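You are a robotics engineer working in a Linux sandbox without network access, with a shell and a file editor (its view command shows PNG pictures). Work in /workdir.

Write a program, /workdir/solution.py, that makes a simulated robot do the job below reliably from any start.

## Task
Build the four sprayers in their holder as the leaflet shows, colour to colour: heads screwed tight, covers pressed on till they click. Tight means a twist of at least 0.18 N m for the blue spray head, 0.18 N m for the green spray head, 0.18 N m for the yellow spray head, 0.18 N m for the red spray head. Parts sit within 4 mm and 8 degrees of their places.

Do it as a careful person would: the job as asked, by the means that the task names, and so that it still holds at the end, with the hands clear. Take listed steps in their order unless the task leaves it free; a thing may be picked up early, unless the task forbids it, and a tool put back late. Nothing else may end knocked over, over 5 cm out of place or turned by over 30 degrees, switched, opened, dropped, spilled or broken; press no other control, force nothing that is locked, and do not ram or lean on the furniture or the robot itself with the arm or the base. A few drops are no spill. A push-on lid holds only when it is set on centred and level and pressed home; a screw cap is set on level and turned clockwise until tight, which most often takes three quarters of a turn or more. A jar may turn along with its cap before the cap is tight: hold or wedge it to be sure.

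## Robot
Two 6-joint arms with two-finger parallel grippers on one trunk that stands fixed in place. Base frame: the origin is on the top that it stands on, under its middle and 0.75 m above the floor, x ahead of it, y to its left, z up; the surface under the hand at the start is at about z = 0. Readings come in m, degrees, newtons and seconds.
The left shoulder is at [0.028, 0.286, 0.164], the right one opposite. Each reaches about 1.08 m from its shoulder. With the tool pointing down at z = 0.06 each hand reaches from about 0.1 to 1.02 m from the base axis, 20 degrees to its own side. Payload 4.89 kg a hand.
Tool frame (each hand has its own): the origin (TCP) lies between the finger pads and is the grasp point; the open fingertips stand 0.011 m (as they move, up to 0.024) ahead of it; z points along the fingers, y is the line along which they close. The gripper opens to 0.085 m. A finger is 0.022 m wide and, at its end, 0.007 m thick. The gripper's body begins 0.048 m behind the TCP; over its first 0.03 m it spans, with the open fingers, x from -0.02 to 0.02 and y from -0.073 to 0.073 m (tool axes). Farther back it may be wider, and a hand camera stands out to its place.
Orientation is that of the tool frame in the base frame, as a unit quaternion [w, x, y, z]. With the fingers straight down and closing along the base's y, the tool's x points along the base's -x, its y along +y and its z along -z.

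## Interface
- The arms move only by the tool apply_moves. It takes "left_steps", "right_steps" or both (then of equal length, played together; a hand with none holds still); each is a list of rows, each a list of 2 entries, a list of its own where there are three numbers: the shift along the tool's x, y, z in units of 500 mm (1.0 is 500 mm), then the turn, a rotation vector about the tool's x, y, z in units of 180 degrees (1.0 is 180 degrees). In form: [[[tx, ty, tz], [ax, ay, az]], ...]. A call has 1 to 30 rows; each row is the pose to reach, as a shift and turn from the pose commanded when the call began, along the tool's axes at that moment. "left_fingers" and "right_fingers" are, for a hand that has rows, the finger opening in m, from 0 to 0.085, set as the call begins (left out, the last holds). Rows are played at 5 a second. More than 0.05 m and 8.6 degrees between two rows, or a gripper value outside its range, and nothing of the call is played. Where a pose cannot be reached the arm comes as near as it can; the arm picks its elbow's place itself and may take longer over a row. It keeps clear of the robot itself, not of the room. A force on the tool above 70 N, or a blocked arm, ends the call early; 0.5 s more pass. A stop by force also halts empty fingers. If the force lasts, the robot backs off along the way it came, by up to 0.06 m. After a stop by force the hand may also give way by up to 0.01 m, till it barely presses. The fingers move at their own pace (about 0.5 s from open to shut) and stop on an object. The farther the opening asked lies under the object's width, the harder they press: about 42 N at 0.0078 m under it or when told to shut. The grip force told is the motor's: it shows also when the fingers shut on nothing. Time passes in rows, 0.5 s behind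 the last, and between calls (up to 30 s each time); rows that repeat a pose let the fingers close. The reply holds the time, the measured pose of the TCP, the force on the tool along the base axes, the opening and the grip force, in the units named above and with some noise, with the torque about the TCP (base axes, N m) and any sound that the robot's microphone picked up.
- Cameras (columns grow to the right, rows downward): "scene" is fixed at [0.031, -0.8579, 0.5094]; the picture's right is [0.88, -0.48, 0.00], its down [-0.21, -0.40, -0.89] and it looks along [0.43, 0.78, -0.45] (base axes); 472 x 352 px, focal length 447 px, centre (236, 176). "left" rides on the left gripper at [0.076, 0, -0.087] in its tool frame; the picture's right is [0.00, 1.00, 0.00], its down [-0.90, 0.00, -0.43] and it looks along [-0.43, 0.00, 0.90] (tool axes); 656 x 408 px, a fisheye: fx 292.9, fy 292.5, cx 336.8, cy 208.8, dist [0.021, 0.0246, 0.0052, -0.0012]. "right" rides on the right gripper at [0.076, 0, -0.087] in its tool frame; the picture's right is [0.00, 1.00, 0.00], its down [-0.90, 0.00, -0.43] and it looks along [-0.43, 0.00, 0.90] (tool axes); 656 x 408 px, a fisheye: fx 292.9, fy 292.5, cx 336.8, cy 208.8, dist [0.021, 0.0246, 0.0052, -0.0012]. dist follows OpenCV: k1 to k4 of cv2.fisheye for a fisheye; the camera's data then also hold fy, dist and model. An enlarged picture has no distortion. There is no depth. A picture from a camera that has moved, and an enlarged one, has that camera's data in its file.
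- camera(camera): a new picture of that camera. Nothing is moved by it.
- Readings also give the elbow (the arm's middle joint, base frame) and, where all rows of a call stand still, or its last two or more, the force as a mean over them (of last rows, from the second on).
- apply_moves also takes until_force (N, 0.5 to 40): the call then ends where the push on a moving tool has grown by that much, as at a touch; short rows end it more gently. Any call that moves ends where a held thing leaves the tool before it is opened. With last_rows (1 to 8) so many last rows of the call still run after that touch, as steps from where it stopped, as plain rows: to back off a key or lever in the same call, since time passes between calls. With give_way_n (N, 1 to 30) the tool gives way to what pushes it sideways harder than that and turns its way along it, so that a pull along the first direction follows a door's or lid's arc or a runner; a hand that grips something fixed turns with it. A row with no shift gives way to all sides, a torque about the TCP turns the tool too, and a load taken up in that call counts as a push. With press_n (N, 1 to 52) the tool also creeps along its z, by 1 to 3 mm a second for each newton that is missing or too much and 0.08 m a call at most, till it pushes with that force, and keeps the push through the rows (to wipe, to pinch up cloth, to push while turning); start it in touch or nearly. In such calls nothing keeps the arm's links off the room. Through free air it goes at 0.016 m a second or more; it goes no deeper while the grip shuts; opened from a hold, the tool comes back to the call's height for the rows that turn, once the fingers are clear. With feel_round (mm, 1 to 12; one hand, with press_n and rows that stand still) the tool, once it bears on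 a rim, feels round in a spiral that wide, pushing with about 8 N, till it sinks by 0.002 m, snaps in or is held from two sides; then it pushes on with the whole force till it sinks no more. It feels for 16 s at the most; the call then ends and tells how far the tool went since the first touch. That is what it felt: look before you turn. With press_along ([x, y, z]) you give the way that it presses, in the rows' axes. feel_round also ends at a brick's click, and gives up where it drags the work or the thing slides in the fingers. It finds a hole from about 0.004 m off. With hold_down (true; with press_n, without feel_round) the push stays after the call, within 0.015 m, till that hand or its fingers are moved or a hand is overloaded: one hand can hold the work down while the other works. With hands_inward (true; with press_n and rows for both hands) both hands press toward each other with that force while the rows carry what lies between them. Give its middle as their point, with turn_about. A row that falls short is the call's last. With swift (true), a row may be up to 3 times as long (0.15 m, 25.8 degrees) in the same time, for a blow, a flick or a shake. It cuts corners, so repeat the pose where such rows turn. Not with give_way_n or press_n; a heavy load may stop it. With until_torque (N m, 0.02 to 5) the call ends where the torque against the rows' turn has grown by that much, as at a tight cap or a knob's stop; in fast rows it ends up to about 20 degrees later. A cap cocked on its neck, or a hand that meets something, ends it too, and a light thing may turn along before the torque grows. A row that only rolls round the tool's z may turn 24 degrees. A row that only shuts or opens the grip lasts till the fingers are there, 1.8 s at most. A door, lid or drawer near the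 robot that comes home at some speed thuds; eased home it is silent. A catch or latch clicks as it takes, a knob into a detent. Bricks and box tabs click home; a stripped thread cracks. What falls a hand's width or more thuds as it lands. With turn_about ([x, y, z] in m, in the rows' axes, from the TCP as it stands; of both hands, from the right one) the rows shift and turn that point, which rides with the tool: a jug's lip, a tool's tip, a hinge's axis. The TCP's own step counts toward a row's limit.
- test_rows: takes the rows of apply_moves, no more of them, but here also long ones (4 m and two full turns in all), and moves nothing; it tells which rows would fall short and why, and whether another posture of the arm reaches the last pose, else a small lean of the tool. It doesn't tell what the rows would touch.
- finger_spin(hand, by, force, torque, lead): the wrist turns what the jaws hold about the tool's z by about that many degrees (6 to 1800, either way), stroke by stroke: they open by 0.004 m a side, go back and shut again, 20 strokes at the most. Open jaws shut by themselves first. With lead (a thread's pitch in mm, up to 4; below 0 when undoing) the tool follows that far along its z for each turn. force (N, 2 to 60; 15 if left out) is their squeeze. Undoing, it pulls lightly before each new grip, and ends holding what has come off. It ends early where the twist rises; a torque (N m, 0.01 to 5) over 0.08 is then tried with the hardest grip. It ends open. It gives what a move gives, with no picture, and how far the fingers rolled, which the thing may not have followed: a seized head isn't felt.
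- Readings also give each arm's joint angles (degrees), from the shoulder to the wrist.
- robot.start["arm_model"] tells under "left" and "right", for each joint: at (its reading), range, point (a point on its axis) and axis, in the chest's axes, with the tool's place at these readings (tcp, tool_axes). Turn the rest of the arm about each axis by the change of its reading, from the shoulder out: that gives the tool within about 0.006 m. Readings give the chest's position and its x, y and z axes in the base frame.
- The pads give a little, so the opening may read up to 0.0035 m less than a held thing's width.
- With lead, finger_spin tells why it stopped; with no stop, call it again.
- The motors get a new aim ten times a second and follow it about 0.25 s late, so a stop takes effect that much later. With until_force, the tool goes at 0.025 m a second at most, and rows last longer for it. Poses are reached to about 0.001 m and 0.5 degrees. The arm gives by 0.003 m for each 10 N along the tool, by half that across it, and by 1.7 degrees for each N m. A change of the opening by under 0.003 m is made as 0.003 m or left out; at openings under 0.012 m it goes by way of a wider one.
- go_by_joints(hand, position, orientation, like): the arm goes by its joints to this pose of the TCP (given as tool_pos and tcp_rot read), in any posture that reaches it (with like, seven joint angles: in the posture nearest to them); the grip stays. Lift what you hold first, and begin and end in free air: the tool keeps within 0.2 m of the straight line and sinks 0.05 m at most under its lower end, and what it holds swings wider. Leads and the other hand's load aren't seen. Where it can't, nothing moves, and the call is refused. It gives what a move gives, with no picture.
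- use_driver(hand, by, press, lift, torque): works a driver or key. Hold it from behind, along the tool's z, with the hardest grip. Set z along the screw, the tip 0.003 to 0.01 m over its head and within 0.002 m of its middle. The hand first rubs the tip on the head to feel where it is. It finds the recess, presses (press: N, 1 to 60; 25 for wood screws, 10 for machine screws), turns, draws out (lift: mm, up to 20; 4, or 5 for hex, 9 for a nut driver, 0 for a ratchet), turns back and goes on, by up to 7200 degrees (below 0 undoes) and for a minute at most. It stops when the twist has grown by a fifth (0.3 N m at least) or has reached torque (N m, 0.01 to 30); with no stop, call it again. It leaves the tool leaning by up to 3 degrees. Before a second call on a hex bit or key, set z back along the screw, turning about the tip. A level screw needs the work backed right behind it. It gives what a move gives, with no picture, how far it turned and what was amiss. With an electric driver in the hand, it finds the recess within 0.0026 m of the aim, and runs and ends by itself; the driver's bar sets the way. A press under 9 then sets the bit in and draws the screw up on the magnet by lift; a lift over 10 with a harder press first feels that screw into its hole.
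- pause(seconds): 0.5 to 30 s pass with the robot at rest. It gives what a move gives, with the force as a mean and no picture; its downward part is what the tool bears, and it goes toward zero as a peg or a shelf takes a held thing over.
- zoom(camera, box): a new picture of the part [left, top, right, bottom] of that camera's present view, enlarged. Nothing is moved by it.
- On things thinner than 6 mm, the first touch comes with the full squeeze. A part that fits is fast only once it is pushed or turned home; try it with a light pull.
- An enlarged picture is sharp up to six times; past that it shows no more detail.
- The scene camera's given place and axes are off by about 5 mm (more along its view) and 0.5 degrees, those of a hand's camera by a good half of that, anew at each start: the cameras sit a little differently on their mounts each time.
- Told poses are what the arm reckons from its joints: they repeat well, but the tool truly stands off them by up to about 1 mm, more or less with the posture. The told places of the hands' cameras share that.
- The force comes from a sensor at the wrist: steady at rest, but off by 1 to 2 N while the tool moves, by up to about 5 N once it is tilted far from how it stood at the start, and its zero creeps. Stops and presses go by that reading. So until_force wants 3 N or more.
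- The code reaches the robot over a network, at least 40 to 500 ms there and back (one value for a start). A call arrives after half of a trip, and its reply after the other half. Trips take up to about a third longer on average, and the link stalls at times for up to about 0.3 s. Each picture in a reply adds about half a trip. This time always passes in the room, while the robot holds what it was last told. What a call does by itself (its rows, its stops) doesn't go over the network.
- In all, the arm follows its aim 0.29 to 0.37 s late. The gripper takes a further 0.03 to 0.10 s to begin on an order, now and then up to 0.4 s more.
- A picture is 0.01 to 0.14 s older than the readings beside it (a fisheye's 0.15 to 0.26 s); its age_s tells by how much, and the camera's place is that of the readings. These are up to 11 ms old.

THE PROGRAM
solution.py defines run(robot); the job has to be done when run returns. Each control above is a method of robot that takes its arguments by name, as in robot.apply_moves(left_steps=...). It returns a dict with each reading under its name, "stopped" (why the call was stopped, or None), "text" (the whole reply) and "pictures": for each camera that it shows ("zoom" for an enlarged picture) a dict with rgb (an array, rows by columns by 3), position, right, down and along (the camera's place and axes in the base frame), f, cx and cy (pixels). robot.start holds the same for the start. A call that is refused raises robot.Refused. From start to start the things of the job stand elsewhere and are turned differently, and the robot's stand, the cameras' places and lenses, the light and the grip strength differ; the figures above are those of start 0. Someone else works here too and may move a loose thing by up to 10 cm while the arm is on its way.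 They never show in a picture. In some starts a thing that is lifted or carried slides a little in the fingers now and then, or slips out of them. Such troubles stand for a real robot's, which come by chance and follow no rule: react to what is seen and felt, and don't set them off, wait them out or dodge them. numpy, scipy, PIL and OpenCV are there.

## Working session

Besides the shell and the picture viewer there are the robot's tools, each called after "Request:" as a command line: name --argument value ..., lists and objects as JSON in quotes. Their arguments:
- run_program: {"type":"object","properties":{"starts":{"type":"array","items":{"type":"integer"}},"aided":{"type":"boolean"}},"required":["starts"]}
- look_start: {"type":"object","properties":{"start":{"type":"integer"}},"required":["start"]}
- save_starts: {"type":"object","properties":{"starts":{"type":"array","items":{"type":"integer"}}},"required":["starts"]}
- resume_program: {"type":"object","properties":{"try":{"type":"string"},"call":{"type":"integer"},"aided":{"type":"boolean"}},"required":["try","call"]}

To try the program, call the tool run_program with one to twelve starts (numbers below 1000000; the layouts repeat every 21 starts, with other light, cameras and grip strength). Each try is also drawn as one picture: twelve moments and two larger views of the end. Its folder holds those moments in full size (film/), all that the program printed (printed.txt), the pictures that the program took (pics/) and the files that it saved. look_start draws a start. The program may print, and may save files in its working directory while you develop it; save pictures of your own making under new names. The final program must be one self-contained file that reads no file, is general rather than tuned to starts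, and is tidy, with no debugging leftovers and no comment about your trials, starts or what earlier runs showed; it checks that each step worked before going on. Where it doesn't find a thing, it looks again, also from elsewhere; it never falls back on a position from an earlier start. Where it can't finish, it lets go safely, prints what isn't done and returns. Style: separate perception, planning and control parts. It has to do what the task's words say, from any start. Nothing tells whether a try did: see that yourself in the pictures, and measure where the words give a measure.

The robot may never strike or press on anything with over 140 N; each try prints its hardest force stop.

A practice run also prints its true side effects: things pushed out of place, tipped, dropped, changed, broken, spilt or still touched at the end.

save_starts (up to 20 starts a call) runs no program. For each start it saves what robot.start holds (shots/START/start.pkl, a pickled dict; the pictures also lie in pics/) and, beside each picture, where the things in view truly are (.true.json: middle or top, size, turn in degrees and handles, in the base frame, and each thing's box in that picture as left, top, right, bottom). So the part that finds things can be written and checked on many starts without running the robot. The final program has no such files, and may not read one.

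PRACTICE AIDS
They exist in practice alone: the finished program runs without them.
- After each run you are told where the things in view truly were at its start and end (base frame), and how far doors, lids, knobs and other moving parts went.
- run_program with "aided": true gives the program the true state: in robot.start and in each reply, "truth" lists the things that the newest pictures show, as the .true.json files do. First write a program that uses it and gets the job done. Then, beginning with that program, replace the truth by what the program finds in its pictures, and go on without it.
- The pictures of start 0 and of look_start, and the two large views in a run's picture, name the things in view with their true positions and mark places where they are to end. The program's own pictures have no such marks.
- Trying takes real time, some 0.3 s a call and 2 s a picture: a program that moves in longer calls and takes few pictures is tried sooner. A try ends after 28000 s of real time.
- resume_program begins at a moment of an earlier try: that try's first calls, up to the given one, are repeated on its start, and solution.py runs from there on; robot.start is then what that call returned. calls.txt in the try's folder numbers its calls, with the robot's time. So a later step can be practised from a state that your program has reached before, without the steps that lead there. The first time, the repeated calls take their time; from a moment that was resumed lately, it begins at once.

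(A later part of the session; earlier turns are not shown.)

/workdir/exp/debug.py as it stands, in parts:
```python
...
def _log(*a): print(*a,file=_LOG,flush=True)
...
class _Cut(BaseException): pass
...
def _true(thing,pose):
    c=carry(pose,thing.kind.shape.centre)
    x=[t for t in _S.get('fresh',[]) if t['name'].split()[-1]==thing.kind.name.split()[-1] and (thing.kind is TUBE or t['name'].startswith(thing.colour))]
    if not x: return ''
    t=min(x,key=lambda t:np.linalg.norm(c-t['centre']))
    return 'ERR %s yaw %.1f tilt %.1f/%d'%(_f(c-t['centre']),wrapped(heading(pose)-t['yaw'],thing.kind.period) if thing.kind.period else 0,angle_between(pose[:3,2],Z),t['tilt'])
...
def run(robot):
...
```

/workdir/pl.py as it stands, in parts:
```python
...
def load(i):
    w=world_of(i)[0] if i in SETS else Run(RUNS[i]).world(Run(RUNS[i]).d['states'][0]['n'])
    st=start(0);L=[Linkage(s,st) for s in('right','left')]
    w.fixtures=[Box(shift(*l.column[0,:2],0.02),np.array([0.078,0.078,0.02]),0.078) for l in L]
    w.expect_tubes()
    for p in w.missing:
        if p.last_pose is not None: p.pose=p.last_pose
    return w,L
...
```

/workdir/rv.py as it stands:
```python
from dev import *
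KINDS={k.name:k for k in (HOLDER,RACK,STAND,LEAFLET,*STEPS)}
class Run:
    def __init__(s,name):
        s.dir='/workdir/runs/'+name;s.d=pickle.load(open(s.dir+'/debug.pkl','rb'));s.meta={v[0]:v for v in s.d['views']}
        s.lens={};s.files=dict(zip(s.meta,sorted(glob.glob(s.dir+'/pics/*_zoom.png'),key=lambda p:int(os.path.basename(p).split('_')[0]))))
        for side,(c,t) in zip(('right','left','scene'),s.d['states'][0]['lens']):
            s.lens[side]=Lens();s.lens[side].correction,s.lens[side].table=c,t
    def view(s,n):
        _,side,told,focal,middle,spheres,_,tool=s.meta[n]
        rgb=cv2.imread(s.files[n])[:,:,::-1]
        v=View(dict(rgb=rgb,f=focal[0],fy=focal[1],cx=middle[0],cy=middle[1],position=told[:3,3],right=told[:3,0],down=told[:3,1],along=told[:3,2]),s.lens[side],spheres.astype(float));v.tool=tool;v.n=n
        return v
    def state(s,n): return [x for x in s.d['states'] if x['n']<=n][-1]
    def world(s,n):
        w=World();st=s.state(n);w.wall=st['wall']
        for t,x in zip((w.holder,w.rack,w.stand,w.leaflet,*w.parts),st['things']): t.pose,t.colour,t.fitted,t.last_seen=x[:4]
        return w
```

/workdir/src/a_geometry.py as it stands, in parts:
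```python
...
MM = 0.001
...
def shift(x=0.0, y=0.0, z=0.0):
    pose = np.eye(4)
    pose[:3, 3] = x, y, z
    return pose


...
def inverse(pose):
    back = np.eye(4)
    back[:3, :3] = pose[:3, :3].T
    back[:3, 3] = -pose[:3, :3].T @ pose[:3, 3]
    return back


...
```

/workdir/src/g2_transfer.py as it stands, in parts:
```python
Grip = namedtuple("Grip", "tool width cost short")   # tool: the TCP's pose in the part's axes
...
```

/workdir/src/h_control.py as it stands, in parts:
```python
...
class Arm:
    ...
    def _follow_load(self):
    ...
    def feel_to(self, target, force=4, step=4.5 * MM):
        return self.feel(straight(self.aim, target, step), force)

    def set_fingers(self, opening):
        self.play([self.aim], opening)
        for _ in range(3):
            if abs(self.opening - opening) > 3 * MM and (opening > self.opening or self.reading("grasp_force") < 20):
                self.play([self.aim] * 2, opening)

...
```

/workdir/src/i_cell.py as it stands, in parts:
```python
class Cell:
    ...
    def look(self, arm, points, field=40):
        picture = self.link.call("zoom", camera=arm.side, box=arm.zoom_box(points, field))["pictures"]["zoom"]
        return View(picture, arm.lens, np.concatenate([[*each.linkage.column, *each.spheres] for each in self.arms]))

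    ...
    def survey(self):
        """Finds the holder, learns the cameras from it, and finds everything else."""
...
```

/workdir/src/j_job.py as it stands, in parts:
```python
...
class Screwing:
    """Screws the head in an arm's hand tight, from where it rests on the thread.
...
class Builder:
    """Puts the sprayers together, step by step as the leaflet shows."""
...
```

```bash
cd /workdir; n=$(grep -n "^  #441 zoom" runs/045_start57/log.txt | head -1 | cut -d: -f1); sed -n "$((n-9)),$((n+62))p" runs/045_start57/log.txt | cut -c1-125 | grep -vE "^  #[0-9]+ t[0-9]+ . [23]  \[" | head -52
```

```text
  #433 t1024 r 4  [184.1 207.4 97.7] yaw -14.7 F [0.7 -0.6 0.1] Tz 0.02 w 43.9 0 q 85   
  #434 zoom right
     fit green spray head 87/87 moved [0.0 0.1 0.0] [0.6 -0.3 0.2] ERR [2.0 -1.1 -1.3] yaw -0.1 tilt 9.8/7
  #435 t1026 r 1  [183.8 207.1 97.7] yaw -14.7 F [0.6 -0.5 0.2] Tz 0.01 w 43.9 0 q 85   
  #436 t1028 r 9 force=5 [183.9 207.6 58.6] yaw -14.7 F [0.4 -0.6 0.3] Tz 0.01 w 43.9 0 q 85   
  #437 t1031 r 1 fingers=0 [183.8 207.6 58.8] yaw -14.7 F [0.4 -0.3 0.9] Tz -0.02 w 24.7 34 q 85   
  #439 t1038 r 22  [129.2 111.2 105.9] yaw 149.2 F [0.2 -0.1 -0.4] Tz 0.00 w 24.7 34 q -80   
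  #440 t1041 r 11  [174.4 35.3 271.1] yaw 179.0 F [0.1 0.0 -0.7] Tz -0.02 w 24.7 34 q -120   
  #441 zoom right
     fit green spray head 70/73 moved [1.2 0.5 -0.6] [-0.0 0.5 0.0] ERR [-0.0 -0.5 0.3] yaw -0.0 tilt 0.4/2
     fit green spray head 71/75 moved [2.3 0.4 -2.0] [0.0 1.8 -0.0] ERR [1.4 -0.4 1.9] yaw -0.0 tilt 1.7/2
     inhand green spray head [1.2 0.5 -0.6] [-0.0 0.5 0.0] close 0.78
  #442 zoom right
     fit green dip tube 59/59 moved [1.1 -0.5 0.0] [0.0 0.0 -0.3] ERR [0.6 -0.9 0.6] yaw 0.0 tilt 0.0/0
  #443 t1044 r 6  [244.8 34.5 219.7] yaw 179.1 F [0.3 0.0 0.0] Tz 0.00 w 24.7 33 q -127   
  #444 t1047 r 18 force=4 [244.8 34.2 210.4] yaw 179.1 F [0.4 -0.4 0.2] Tz 0.00 w 24.7 33 q -127 row 7 (right hand): touch  
  #446 t1050 r 18 force=4 [245.5 34.7 210.7] yaw 179.1 F [0.3 -0.7 -0.2] Tz 0.00 w 24.7 34 q -127 row 7 (right hand): touch  
  #448 t1055 r 18 force=4 [243.2 34.7 209.5] yaw 179.1 F [0.2 -0.6 0.8] Tz -0.01 w 24.7 34 q -127 row 8 (right hand): touch  
  #450 t1058 r 18 force=4 [245.0 33.4 211.1] yaw 179.1 F [0.3 -0.1 0.5] Tz -0.02 w 24.7 34 q -127 row 6 (right hand): touch  
  #452 t1062 r 18 force=4 [244.7 35.5 210.7] yaw 179.1 F [0.2 -0.6 -0.3] Tz -0.01 w 24.7 34 q -127 row 7 (right hand): touch 
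  #454 t1066 r 18 force=4 [243.6 34.1 209.2] yaw 179.1 F [-0.2 -0.4 0.5] Tz -0.03 w 24.7 34 q -127 row 8 (right hand): touch 
  #456 t1070 r 18 force=4 [243.7 36.0 209.7] yaw 179.1 F [-0.2 -0.5 0.6] Tz -0.02 w 24.7 34 q -127 row 8 (right hand): touch 
-- lowered green spray head False calls 15 at [-0.6 1.0 60.0] seat [1.1 -0.5 0.0]
  #459 zoom right
     fit green spray head 66/73 moved [-0.3 -0.3 -0.5] [-0.0 0.3 -0.0] ERR [0.0 -0.6 -0.0] yaw -0.5 tilt 0.3/2
     fit green spray head 64/73 moved [0.6 -0.4 -1.6] [-0.0 1.2 0.0] ERR [1.1 -0.5 1.2] yaw -0.5 tilt 1.1/2
     inhand green spray head [-0.3 -0.3 -0.5] [-0.0 0.3 -0.0] close 0.77
  #460 zoom right
     fit green dip tube 59/59 moved [-0.3 0.3 0.0] [0.0 0.0 -0.2] ERR [0.3 -0.5 0.6] yaw 0.0 tilt 0.0/0
  #461 t1077 r 6  [244.8 34.9 219.5] yaw 179.0 F [-0.2 -0.3 -0.1] Tz 0.00 w 24.7 34 q -127   
  #462 t1080 r 18 force=4 [244.9 35.0 209.5] yaw 179.1 F [0.1 -0.5 1.1] Tz -0.01 w 24.7 34 q -127 row 8 (right hand): touch  
  #464 t1083 r 18 force=4 [245.6 34.5 210.7] yaw 179.1 F [0.3 -0.4 0.1] Tz -0.01 w 24.7 34 q -128 row 7 (right hand): touch  
  #466 t1087 r 18 force=4 [243.4 34.5 209.4] yaw 179.0 F [0.4 -0.7 0.8] Tz -0.01 w 24.7 34 q -127 row 7 (right hand): touch  
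  #468 t1091 r 18 force=4 [245.5 32.9 211.2] yaw 179.0 F [0.2 -0.5 0.4] Tz 0.01 w 24.7 33 q -128 row 7 (right hand): touch  
  #470 t1095 r 18 force=4 [245.6 35.6 210.8] yaw 179.0 F [0.4 -0.2 1.3] Tz -0.01 w 24.7 34 q -127 row 7 (right hand): touch  
  #472 t1099 r 18 force=4 [244.3 33.7 209.3] yaw 179.5 F [-0.1 -0.5 1.1] Tz -0.01 w 24.7 34 q -128 row 8 (right hand): touch 
  #474 t1103 r 18 force=4 [244.3 36.2 209.6] yaw 179.2 F [0.0 -0.5 0.8] Tz 0.02 w 24.7 34 q -127 row 8 (right hand): touch  
  #476 t1107 r 18 force=4 [246.4 33.9 211.1] yaw 179.2 F [0.2 -0.5 0.6] Tz -0.02 w 24.7 34 q -128 row 6 (right hand): touch  
  #478 t1111 r 18 force=4 [246.4 35.5 210.8] yaw 179.2 F [-0.1 -0.4 0.1] Tz -0.01 w 24.7 34 q -127 row 6 (right hand): touch 
  #480 t1115 r 18 force=4 [243.0 33.9 209.5] yaw 179.2 F [0.0 -0.5 1.0] Tz -0.02 w 24.7 34 q -127 row 8 (right hand): touch  
  #482 t1119 r 18 force=4 [243.1 35.6 209.7] yaw 179.2 F [0.1 -0.5 -0.3] Tz -0.03 w 24.7 34 q -127 row 7 (right hand): touch 
  #484 t1123 r 18 force=4 [247.5 34.9 210.1] yaw 179.2 F [0.0 -0.2 0.4] Tz -0.02 w 24.7 34 q -128 row 8 (right hand): touch  
  #486 t1127 r 18 force=4 [242.7 34.7 210.7] yaw 179.2 F [0.3 -0.1 1.0] Tz -0.01 w 24.7 34 q -127 row 7 (right hand): touch  
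  #488 t1131 r 18 force=4 [244.6 32.8 210.3] yaw 179.2 F [0.1 -0.6 0.4] Tz 0.00 w 24.7 34 q -128 row 7 (right hand): touch  
  #490 t1135 r 18 force=4 [244.7 36.8 209.1] yaw 179.2 F [0.3 -0.4 0.6] Tz -0.01 w 24.7 33 q -127 row 8 (right hand): touch  
  #492 t1139 r 18 force=4 [246.0 33.0 210.4] yaw 179.2 F [0.5 -0.6 1.3] Tz -0.02 w 24.7 34 q -128 row 8 (right hand): touch  
  #494 t1143 r 18 force=4 [246.0 36.6 209.7] yaw 179.2 F [0.0 -0.1 0.8] Tz -0.02 w 24.7 34 q -128 row 8 (right hand): touch  
```

```bash
cd /workdir; cat src/h_control.py src/i_cell.py; ls exp; cat exp/drop.py; cat build.py
```

```text
# ======================================================================
# Control
# ======================================================================

class Trouble(Exception):
    """A step did not go as planned."""


class Mishap(Trouble):
    """Trouble that came by chance and says nothing against the plan."""


class Shortfall(Trouble):
    """An arm has stopped short of its aim without having met anything."""


class Link:
    """The robot, with its latest readings."""

    def __init__(self, robot):
        self.robot, self.readings = robot, dict(robot.start)
        self.sounds = ""

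    def call(self, control, **arguments):
        try:
            reply = getattr(self.robot, control)(**arguments)
        except self.robot.Refused as refusal:
            raise Trouble(f"{control} was refused: {refusal}") from None
        self.readings.update(reply)
        self.sounds += str(reply.get("heard", ""))
        return reply


class Arm:
    """Moves one arm through given tool poses and takes pictures with its camera."""

    CAMERA = shift(0.076, 0, -0.087) @ turn(Y, -25.5) @ turn(Z, 90)
    FOCAL, MIDDLE, SIZE = 293, np.array([336, 208]), np.array([656, 408])
    SHUT = 1.2 * MM   # fingers that are open no wider than this hold nothing

    def __init__(self, link, side):
        self.link, self.side = link, side
        self.linkage, self.lens = Linkage(side, link.readings), Lens()
        self.load = None   # the part in the fingers
        self.grip = None   # how it is held
        self.way_back = None   # the transfer that puts it back where it was
        self.aim = self.pose   # the pose last commanded; the measured one scatters round it

    def reading(self, name):
        return np.array(self.link.readings[f"{self.side}_{name}"], float)

    @property
    def pose(self):
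        pose = shift(*self.reading("tool_pos"))
        pose[:3, :3] = Rotation.from_quat(np.roll(self.reading("tcp_rot"), -1)).as_matrix()
        return pose

    @property
    def joints(self):
        return np.delete(self.reading("joint angles"), 2)

    @property
    def opening(self):
        return float(np.clip(self.reading("gripper_width"), 0, 0.085))

    @property
    def hand(self):
        if self.load is None:
            return hand_with(self.opening)
        return hand_with(self.opening, self.load.kind, inverse(self.grip.tool))

    def pinches(self, width):
        """Whether the fingers press on something of about this width."""
        return self.reading("grasp_force") > 10 and max(width - 5.5 * MM, self.SHUT) < self.opening < width + 3.5 * MM

    @property
    def spheres(self):
        return self.linkage.all_spheres(self.joints, round(self.opening, 3))

    def play(self, poses, fingers=None, **options):
        """Goes through the poses, one a row, and tells why the robot stopped early, or None."""
        poses = list(poses)
        while poses:
            steps = []
            while poses and len(steps) < 30 and separation(self.aim, poses[0])[1] < 170:
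                end = squared(poses.pop(0))
                steps.append(inverse(self.aim) @ end)
            arguments = {f"{self.side}_steps": [[(s[:3, 3] / 0.5).tolist(), (rotation_vector(s) / 180).tolist()] for s in steps]}
            if fingers is not None:
                arguments[f"{self.side}_fingers"] = float(fingers)
            stopped = self.link.call("apply_moves", **arguments, **options)["stopped"]
            self.aim = self.pose if stopped else end
            self._follow_load()
            if stopped:
                return stopped
        return None

    def _follow_load(self):
        part = self.load
        if part is None:
            return
        part.pose = self.aim @ inverse(self.grip.tool)
        if not self.pinches(self.grip.width):
            self.grip = self.grip._replace(width=self.opening)
            if self.opening <= self.SHUT:
                self.load = None
                part.forget()
            raise Mishap(f"the {part} has slipped")

    def move(self, poses, fingers=None):
        """Goes through the poses in free air."""
        stopped = self.play(poses, fingers)
        distance, angle = separation(self.pose, poses[-1])
        self.aim = between(self.aim, self.pose, 0.3 if distance < 3 * MM and angle < 1.5 else 1)
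        if stopped:
            raise Trouble(f"the {self.side} arm was stopped: {stopped}")
        if distance > 0.012 or angle > 4:
            raise Shortfall(f"the {self.side} arm fell short")

    def line(self, target):
        self.move(straight(self.aim, target, 0.035))

    def hop(self, target):
        """Goes to a pose nearby: first up, then across, then down."""
        height = max(self.aim[2, 3], target[2, 3])
        corners = [self.aim, *(shift(z=height - pose[2, 3]) @ pose for pose in (self.aim, target)), target]
        self.move([pose for a, b in zip(corners, corners[1:]) for pose in straight(a, b, 0.035)])

    def feel(self, poses, force=4):
        """Goes slowly down through the poses. True if something was touched on the way."""
        touched = bool(self.play(poses, until_force=force))
        if touched:
            nearest = min(poses, key=lambda pose: separation(pose, self.pose)[0])
            self.aim = shift(z=self.pose[2, 3] - nearest[2, 3]) @ nearest
            self._follow_load()
        elif separation(self.pose, self.aim)[0] > 6 * MM and self.load is None:
            self.aim = self.pose
            raise Shortfall(f"the {self.side} arm fell short")
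        return touched

    def feel_to(self, target, force=4, step=4.5 * MM):
        return self.feel(straight(self.aim, target, step), force)

    def set_fingers(self, opening):
        self.play([self.aim], opening)
        for _ in range(3):
            if abs(self.opening - opening) > 3 * MM and (opening > self.opening or self.reading("grasp_force") < 20):
                self.play([self.aim] * 2, opening)

    def pixels(self, points):
        """Roughly where points show in the camera's picture."""
        local = carry(inverse(self.pose @ self.CAMERA), np.reshape(points, (-1, 3)))
        return self.MIDDLE + self.FOCAL * np.arctan2(np.hypot(*local.T[:2]), local[:, 2])[:, None] * unit(local[:, :2])

    def zoom_box(self, points, field):
        """The box of the camera's picture that shows some points and at least a field of view."""
        pixels = np.clip(self.pixels(points), 0, self.SIZE)
        width = np.clip(np.ptp(pixels, axis=0).max() + 30, self.FOCAL * np.radians(field), 380)
        half = width / 2 * self.SIZE / self.SIZE[0]
        middle = np.clip((pixels.min(0) + pixels.max(0)) / 2, half + 1, self.SIZE - half - 1)
        return [*(middle - half).tolist(), *(middle + half).tolist()]


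class Cell:
    """Both arms at their table: moves them clear of everything, and keeps the world up to date."""

    # Where the right hand looks from for a view of the whole table: x, y, heading and lean.
    SURVEY = ((0.44, -0.08, 90, 0), (0.45, -0.32, 0, 0), (0.38, -0.24, -90, -8), (0.36, -0.27, -155, -12))

    def __init__(self, robot):
        self.link = Link(robot)
        self.arms = [Arm(self.link, side) for side in ("right", "left")]
        self.linkages = [arm.linkage for arm in self.arms]
        feet = [Box(shift(*linkage.column[0, :2], 0.02), np.array([0.078, 0.078, 0.02]), 0.078) for linkage in self.linkages]
        self.world = World(feet + boxes_round([(*robot.start["pictures"]["scene"]["position"], 0.12)]))
        left = self.arms[1].spheres
        self.world.wall = max(self.world.wall, (left[:, 1] + left[:, 3]).max())
        self.unseen = [block((0.2, 2), (-0.33, 0.33), (0, 0.16))]

    def arm_of(self, linkage):
        return self.arms[self.linkages.index(linkage)]

    def other(self, arm):
        return self.arms[arm is self.arms[0]]

    def space(self, arm, without=(), alone=False):
        """Where an arm can be; alone, as if the other one were out of its way."""
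        other = self.other(arm)
        boxes = boxes_round(other.linkage.column, COLUMN_PAD) + boxes_round([] if alone else other.spheres, ARM_PAD)
        return Space(arm.linkage, scenery(self.world, (arm.load, *without)) + self.unseen + boxes)

    def make_room(self, arm, poses):
        """Takes the other arm out of the way of an arm that is to go to some poses. The arm backs off for that if it has to."""
        other = self.other(arm)

        def clear():
            return self.retire(other, elbow_room(other.linkage, arm.linkage, [arm.joints, *arm.linkage.solve(poses)]))

        if clear() < -0.23:
            self.retire(arm, lambda joints: -abs(joints[0]) / 100)
            clear()

    def retire(self, arm, merit):
        """Takes an arm to the resting posture with the most merit, unless it is well enough where it is. Returns its merit."""
        now = merit(arm.joints)
        if now < 0.07:
            space = self.space(arm)
            rests = np.concatenate([space.rests(arm.hand, roll) for roll in {0, np.clip(arm.joints[5], -90, 90)}])
            merits = np.array([merit(rest) for rest in rests])
            for k in np.argsort(np.abs(rests - arm.joints).max(1) / 1500 - merits)[:10]:
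                if merits[k] > now + 0.01 and (route := space.route(arm.joints, rests[k], arm.hand)):
                    arm.move(tool_path(arm.linkage, route))
                    return merits[k]
        return now

    def travel(self, arm, pose, fingers=None, then=()):
        """Takes the tool to a pose through free air; then lists poses that it will go to afterwards."""
        joints = arm.linkage.solve(pose)
        if not np.isfinite(joints[0]):
            raise Trouble(f"the {arm.side} arm cannot reach that far")
        self.make_room(arm, [pose, *then])
        hand = arm.hand if fingers is None else np.concatenate([arm.hand, hand_with(fingers)])
        space = self.space(arm)
        route = space.gaps(joints[None], hand)[0] > -2 * MM and space.route(arm.joints, joints, hand, low=bool(arm.load))
        if not route:
            raise Trouble(f"the {arm.side} arm finds no free way")
        arm.move(tool_path(arm.linkage, route), fingers)

    def visit(self, arm, pose):
        """Takes the empty hand to a place to look from, if it can get there. True if it did."""
        if self.space(arm, alone=True).along(pose[None], arm.hand) < 0.01:
            return False
        try:
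            self.travel(arm, pose)
        except Trouble:
            return False
        return True

    def rise(self, arm, height, without=()):
        """Draws the hand straight up until all of it and its load is above a height, or as far as there is room."""
        needed = height - underside(arm.aim, arm.hand)
        if needed > 2 * MM:
            with suppress(Shortfall):
                arm.line(self.space(arm, without).reach(arm.aim, needed * Z, hand_with(arm.opening)))

    def look(self, arm, points, field=40):
        picture = self.link.call("zoom", camera=arm.side, box=arm.zoom_box(points, field))["pictures"]["zoom"]
        return View(picture, arm.lens, np.concatenate([[*each.linkage.column, *each.spheres] for each in self.arms]))

    def sweep(self, arm, offset=np.eye(4)):
        """Views of an arm's half of the table."""
        sign, views = arm.linkage.mirror[1], []
        for x, y, yaw, lean in self.SURVEY:
            pose = pointing_down(x, y * sign, 0.42, yaw * sign) @ turn(Y, lean) @ offset
            if self.visit(arm, pose):
                views += [self.look(arm, carry(arm.pose, (0.02, side, 0.45)), 58) for side in (-0.27, 0.27)]
        return views

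    def survey(self):
        """Finds the holder, learns the cameras from it, and finds everything else."""
        world, seen = self.world, []
        for arm in self.arms:
            arm.line(shift(z=max(0.45 - arm.pose[2, 3], 0)) @ arm.pose)
        for arm in self.arms:
            views = self.sweep(arm)
            arm.lens.table = table_colour(views)
            for offset in shift(), shift(0.04, 0.04, 0.05), shift(-0.04, -0.04, -0.04):
                if world.holder.pose is None:
                    views += self.sweep(arm, offset) if offset[:3, 3].any() else []
                    world.holder.pose = spot_holder(views)
            if world.holder.pose is None:
                raise Trouble("the holder is nowhere to be seen")
            calibrate(arm.lens, views, world.holder)
            world.find_wall(views)
            middle = carry(world.holder.pose, (-0.05, 0, 0.23))
            for yaw in -90, 90:
                if self.visit(arm, pointing_down(*middle, yaw * arm.linkage.mirror[1]) @ shift(-0.04)):
                    views.append(self.look(arm, carry(world.holder.pose, (-0.05, -0.03, 0.04)), 66))
            if calibrate(arm.lens, views, world.holder) < 0.4:
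                raise Trouble("the holder does not look as it should")
            seen += views
        world.find_leaflet(seen)
        world.detect(seen, world.missing)
        world.expect_tubes()
        self.unseen = []
        self.search_table([thing for thing in world.missing if thing.last_pose is None])

    def search(self, part):
        """Looks for a part that has gone missing: round where it last was, then over the whole table."""
        world, point, views, eyes = self.world, part.centre * [1, 1, 0] + (0.1 if part.kind is TUBE else 0.04) * Z, [], []
        for _ in range(7):
            linkage, pose = plan_vantage(world, self.linkages, point, eyes)
            if linkage is None or len(views) == 4:
                break
            eyes.append((pose @ Arm.CAMERA)[:3, 3])
            if self.visit(self.arm_of(linkage), pose):
                views.append(self.look(self.arm_of(linkage), point, 62))
            if len(views) > 1:
                world.find_on_seat(part, views)
                world.review(views, point, 0.2)
                world.detect(views, [part, *world.missing])
                world.find_on_post(part, views)
            if part.pose is not None:
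                return
        self.search_table([part], views)
        part.last_pose = None

    def search_table(self, things, views=()):
        """Looks over the whole table, from more than one place, until some things are found."""
        world, views = self.world, list(views)
        for offset, arm in itertools.product((shift(0.03, -0.05, 0.04), shift(-0.05, 0.05, -0.03)), self.arms):
            if any(thing.pose is None for thing in things):
                views += self.sweep(arm, offset)
                world.review(views, world.holder.centre, 2)
                world.detect(views, [*things, *world.missing])
debug.py
drop.py
e1.py
e10.py
e2.py
e3.py
e4.py
e40.py
e41.py
e42.py
e43.py
e5.py
e6.py
e7.py
e8.py
e9.py
lib0.py
lib1.py
survey.py
x1.py
x2.py
x3.py
x4.py
xlib.py
y1.py
y2.py
y3.py
y4.py
y5.py
ylib.py
# ---- drops parts on purpose (development only)
MAXCALLS=1400;MAXCPU=900
_D={'rows':None,'done':set(),'rng':None,'watch':None}
PDROP={BOTTLE:0.25,RING:0.6,TUBE:0.55,HEAD:0.7,COVER:0.7}
_pk0=Builder.pick
def _pk1(self,arm,T):
    _pk0(self,arm,T)
    if _D['rng'] is None: _D['rng']=np.random.default_rng(int(arm.link.readings['time_s']*1000))
    if id(T.part) not in _D['done']:
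        _D['done'].add(id(T.part))
        if _D['rng'].random()<PDROP[T.part.kind]: _D['rows']=_D['rng'].random()
Builder.pick=_pk1
_mv0=Arm.move
def _mv1(self,poses,fingers=None):
    if self.load is None or _D['rows'] is None: return _mv0(self,poses,fingers)
    k=max(1,int(_D['rows']*(len(poses)-2)));_D['rows']=None;part=self.load
    _mv0(self,poses[:k]);self.load=None;z=part.corners[:,2].min();w=self.opening
    self.play(poses[k:k+3] or [self.aim],min(w+0.008,0.085));self.play([self.aim]*2,0.0)
    _log('-- DROP',part,'from',_f(part.centre,d=0),'height %.0f'%(z*1000),self.link.sounds[-30:],'w %.0f'%(self.opening*1000))
    part.forget();raise Mishap(f"the {part} was dropped")
Arm.move=_mv1
_s0=Cell.search
def _s1(self,part):
    _s0(self,part);t=_S['seen']
    if globals().get('FLIP',True) and part.kind is COVER and part.pose is not None and t and (t['tilt']>135)!=(part.pose[2,2]<-0.7) and abs(part.pose[2,2])>0.7:
        part.pose=part.pose@shift(z=2*COVER.shape.centre[2])@turn(X,180);_log('-- flipped by truth')
Cell.search=_s1
import glob,sys
src=''.join(open(f).read() for f in sorted(glob.glob('/workdir/src/*.py')))
for extra in sys.argv[1:]: src+='\n\n'+open(extra).read()
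open('/workdir/solution.py','w').write(src)
print(len(src.splitlines()),'lines')
```

```bash
cd /workdir; cat > mk.py <<'E'
# python mk.py RUN N_INHAND KINDNAME body.py : builds a script that resumes with a part in the hand
from rv import *
import sys,subprocess
R=Run(sys.argv[1]);n=int(sys.argv[2]);f=[x for x in R.d['fits'] if x[0]==n and x[1]==sys.argv[3]][0];v=R.view(n)
st=R.state(n)
open('exp/held.py','w').write('STATE=%r\nHELD=(%r,%r,%r,np.array(%r))\n'%(pickle.dumps(st),R.meta[n][1],f[1],f[2],(inverse(f[4])@v.tool).tolist()))
E
OMP_NUM_THREADS=1 python mk.py 045_start59 345 "spray head"; grep -n "Grip = " -B3 -A3 src/g2*.py
cat > exp/z1.py <<'E'
def _body(b,arm):
    if VAR=='A':
        arm.feel_to(shift(z=-0.01)@arm.aim,12,MM)
    if VAR=='B':
        head=arm.load;arm.load=None;arm.set_fingers(0.034);b.cell.look(arm,head.corners,34);_log(_true(head,head.pose));arm.set_fingers(0);arm.load=head
    b.cell.look(arm,arm.load.corners,34);_log(_true(arm.load,arm.load.pose))
    s=Screwing(arm,0.044);s.run();print('turned',s.turned)
def _build(self):
    self.cell.survey();arm=self.cell.arms[HELD[0]=='left']
    part=next(p for p in self.world.parts if p.kind.name==HELD[1] and p.colour==HELD[2])
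    arm.load=part;arm.grip=Grip(*[None]*len(Grip._fields))._replace(tool=HELD[3],width=arm.opening,short=0);arm._follow_load()
    _body(self,arm);raise _Cut()
Builder.build=_build
E
echo "VAR='A'" > exp/v.py; python build.py exp/debug.py exp/held.py exp/v.py exp/z1.py
```

```text
1-
2-
3:Grip = namedtuple("Grip", "tool width cost short")   # tool: the TCP's pose in the part's axes
4-Pick = namedtuple("Pick", "cost opening")
5-Transfer = namedtuple("Transfer", "cost linkage part grip opening goal release")
6-
2521 lines
```

Request:
resume_program --try "045_start59" --call 382 --aided true

```text
start 59: the program ran to its end; ended at 874 s after 39 calls; force stops 0; side effects: sp head green is still touched; picture: runs/046_start59/film.png
truly, at the start (base frame, m): blue label bottle middle [0.454, -0.078, 0.073], turned 172.0 degrees; blue neck ring middle [0.266, -0.174, 0.006], turned 17.0 degrees; dip tube middle [0.267, -0.38, 0.083], turned -90.0 degrees; green label bottle middle [0.145, 0.106, 0.073], turned -58.0 degrees; green neck ring middle [0.475, -0.204, 0.006], turned -90.0 degrees; dip tube middle [0.336, -0.38, 0.083], turned -90.0 degrees; yellow label bottle middle [0.4, -0.471, 0.073], turned -166.0 degrees; yellow neck ring middle [0.231, -0.095, 0.006], turned -123.0 degrees; dip tube middle [0.403, -0.38, 0.083], turned -90.0 degrees; red label bottle middle [0.411, -0.233, 0.073], turned 86.0 degrees; red neck ring middle [0.261, -0.279, 0.006], turned -149.0 degrees; dip tube middle [0.472, -0.381, 0.083], turned -90.0 degrees; blue spray head middle [0.407, 0.401, 0.029], turned -160.0 degrees; blue pump cover middle [0.463, 0.098, 0.008], turned -177.0 degrees; green spray head middle [0.149, 0.25, 0.029], turned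 -78.0 degrees; green pump cover middle [0.307, 0.323, 0.008], turned 171.0 degrees
truly, at the end (base frame, m): blue label bottle middle [0.345, 0.096, 0.079], turned -90.0 degrees; blue neck ring middle [0.344, 0.095, 0.128], turned 121.0 degrees; dip tube middle [0.346, 0.095, 0.091], turned -49.0 degrees; green label bottle middle [0.345, -0.015, 0.079], turned -92.0 degrees; green neck ring middle [0.346, -0.014, 0.127], turned -54.0 degrees; dip tube middle [0.345, -0.125, 0.091], turned -35.0 degrees; yellow label bottle middle [0.345, -0.126, 0.079], turned -90.0 degrees; yellow neck ring middle [0.345, -0.124, 0.128], turned -124.0 degrees; dip tube middle [0.344, -0.235, 0.091], turned -81.0 degrees; red label bottle middle [0.345, -0.235, 0.079], turned 88.0 degrees; red neck ring middle [0.346, -0.235, 0.128], turned -113.0 degrees; dip tube middle [0.346, -0.015, 0.09], turned -53.0 degrees; blue spray head middle [0.407, 0.401, 0.029], turned -160.0 degrees; blue pump cover middle [0.463, 0.098, 0.008], turned -177.0 degrees; green spray head middle [0.345, -0.026, 0.163], turned -89.0 degrees; green pump cover middle [0.307, 0.323, 0.008], turned 171.0 degrees
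turned 809.8833348945733
CUT
calls 353 cpu 1
```

```bash
cd /workdir; head -8 runs/046_start59/log.txt | cut -c1-150; n=$(grep -n "^-- screwed green" runs/045_start59/log.txt | head -1 | cut -d: -f1); sed -n "$((n-22)),$((n))p" runs/045_start59/log.txt | cut -c1-125
```

```text
  #315 t785 r 11 force=12 [342.2 -16.8 198.6] yaw 178.7 F [-1.0 -1.9 -0.5] Tz 0.00 w 24.8 36 q -138 row 8 (right hand): touch  
  #316 zoom right
ERR [1.2 1.2 0.5] yaw 0.0 tilt 0.1/1
  #317 t791 r 21 torque=0.3 [344.7 -14.7 196.9] yaw 13.9 F [0.8 0.5 3.1] Tz 0.02 w 24.8 36 q 25   
  #318 t795 r 18 torque=0.3 [343.6 -16.8 195.5] yaw -129.4 F [1.7 -1.6 4.2] Tz 0.04 w 24.8 35 q 168   
  #319 t796 r 1  [343.1 -17.0 195.6] yaw -129.4 F [2.3 -1.1 0.4] Tz 0.01 w 24.8 36 q 168   
  #320 t797 r 1 fingers=0.044 [343.1 -17.0 195.6] yaw -129.5 F [0.1 -1.2 0.4] Tz 0.02 w 43.9 0 q 168   
  #321 t803 r 23  [343.9 -15.3 231.8] yaw 34.8 F [-0.3 -0.1 -0.3] Tz -0.01 w 43.9 0 q 4   
  #409 t848 r 2  [343.7 -15.6 229.5] yaw 49.8 F [0.1 -0.2 0.2] Tz 0.04 w 43.9 0 q -10   
  #410 t850 r 8 force=4 [342.7 -15.3 194.0] yaw 49.7 F [0.1 -0.6 0.4] Tz 0.02 w 43.9 0 q -10   
  #411 t851 r 1 fingers=0 [343.1 -15.2 194.5] yaw 49.7 F [1.0 -0.8 1.1] Tz 0.03 w 24.8 36 q -10   
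  #412 t852 r 3  [343.9 -15.2 193.7] yaw 49.7 F [0.3 -2.8 19.2] Tz 0.03 w 24.8 35 q -10   
  #413 t857 r 20 torque=0.3 [344.7 -15.7 191.5] yaw -65.8 F [0.0 1.6 13.0] Tz 0.04 w 24.8 36 q 104   
  #414 t864 r 30 torque=0.2 [344.4 -15.8 191.0] yaw -89.7 F [1.1 1.1 17.2] Tz 0.04 w 24.8 36 q 128   
  #415 t871 r 30 torque=0.2 [344.5 -15.5 190.6] yaw -114.2 F [2.0 0.9 15.0] Tz 0.07 w 24.8 36 q 153   
  #416 t872 r 4  [343.5 -15.9 194.0] yaw -114.0 F [1.7 0.5 -0.1] Tz 0.05 w 24.8 36 q 153   
  #417 t874 r 1 fingers=0.044 [342.6 -17.3 194.0] yaw -113.9 F [0.1 -0.9 -0.3] Tz 0.01 w 43.9 0 q 153   
  #418 t879 r 23  [343.6 -15.3 230.2] yaw 50.6 F [0.0 -0.6 0.9] Tz 0.01 w 43.9 0 q -11   
  #419 t880 r 2  [343.1 -15.3 230.1] yaw 66.1 F [0.2 -0.4 -0.3] Tz 0.02 w 43.9 0 q -26   
  #420 t883 r 9 force=4 [343.0 -15.1 193.5] yaw 65.9 F [0.4 -0.3 0.0] Tz 0.01 w 43.9 0 q -26   
  #421 t884 r 1 fingers=0 [343.1 -15.1 193.8] yaw 65.9 F [0.4 -0.7 0.9] Tz 0.00 w 24.8 36 q -26   
  #422 t886 r 3  [343.9 -14.9 190.7] yaw 66.1 F [0.0 -1.5 10.6] Tz 0.04 w 24.8 36 q -26   
  #423 t892 r 30 torque=0.2 [344.7 -14.8 190.1] yaw 42.0 F [0.2 -0.5 15.3] Tz 0.04 w 24.8 36 q -3   
  #424 t899 r 30 torque=0.2 [344.8 -14.8 189.7] yaw 17.9 F [-0.3 -0.4 15.5] Tz 0.08 w 24.8 36 q 21   
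  #425 t906 r 30 torque=0.2 [344.9 -15.0 189.2] yaw -5.9 F [-0.9 -0.2 15.9] Tz 0.05 w 24.8 36 q 44   
  #426 t911 r 30 torque=0.2 [344.8 -14.7 191.3] yaw -21.6 F [-0.8 -0.4 7.1] Tz 0.07 w 24.8 36 q 60 row 23 (right hand): the t
  #427 t913 r 3  [344.8 -14.4 188.9] yaw -21.6 F [-3.1 -2.0 19.2] Tz 0.06 w 24.8 35 q 60   
  #428 t914 r 1  [345.0 -14.5 188.9] yaw -21.8 F [-3.8 -1.1 22.8] Tz 0.23 w 24.8 36 q 60   
  #429 t915 r 1  [345.0 -14.1 188.8] yaw -22.0 F [-4.1 -2.8 24.8] Tz 0.44 w 24.8 36 q 60   
  #430 t916 r 5  [344.7 -14.9 192.0] yaw -21.8 F [-0.2 0.3 3.3] Tz 0.12 w 24.8 36 q 60   
-- screwed green spray head heading 157.3 Tz 0.12
```

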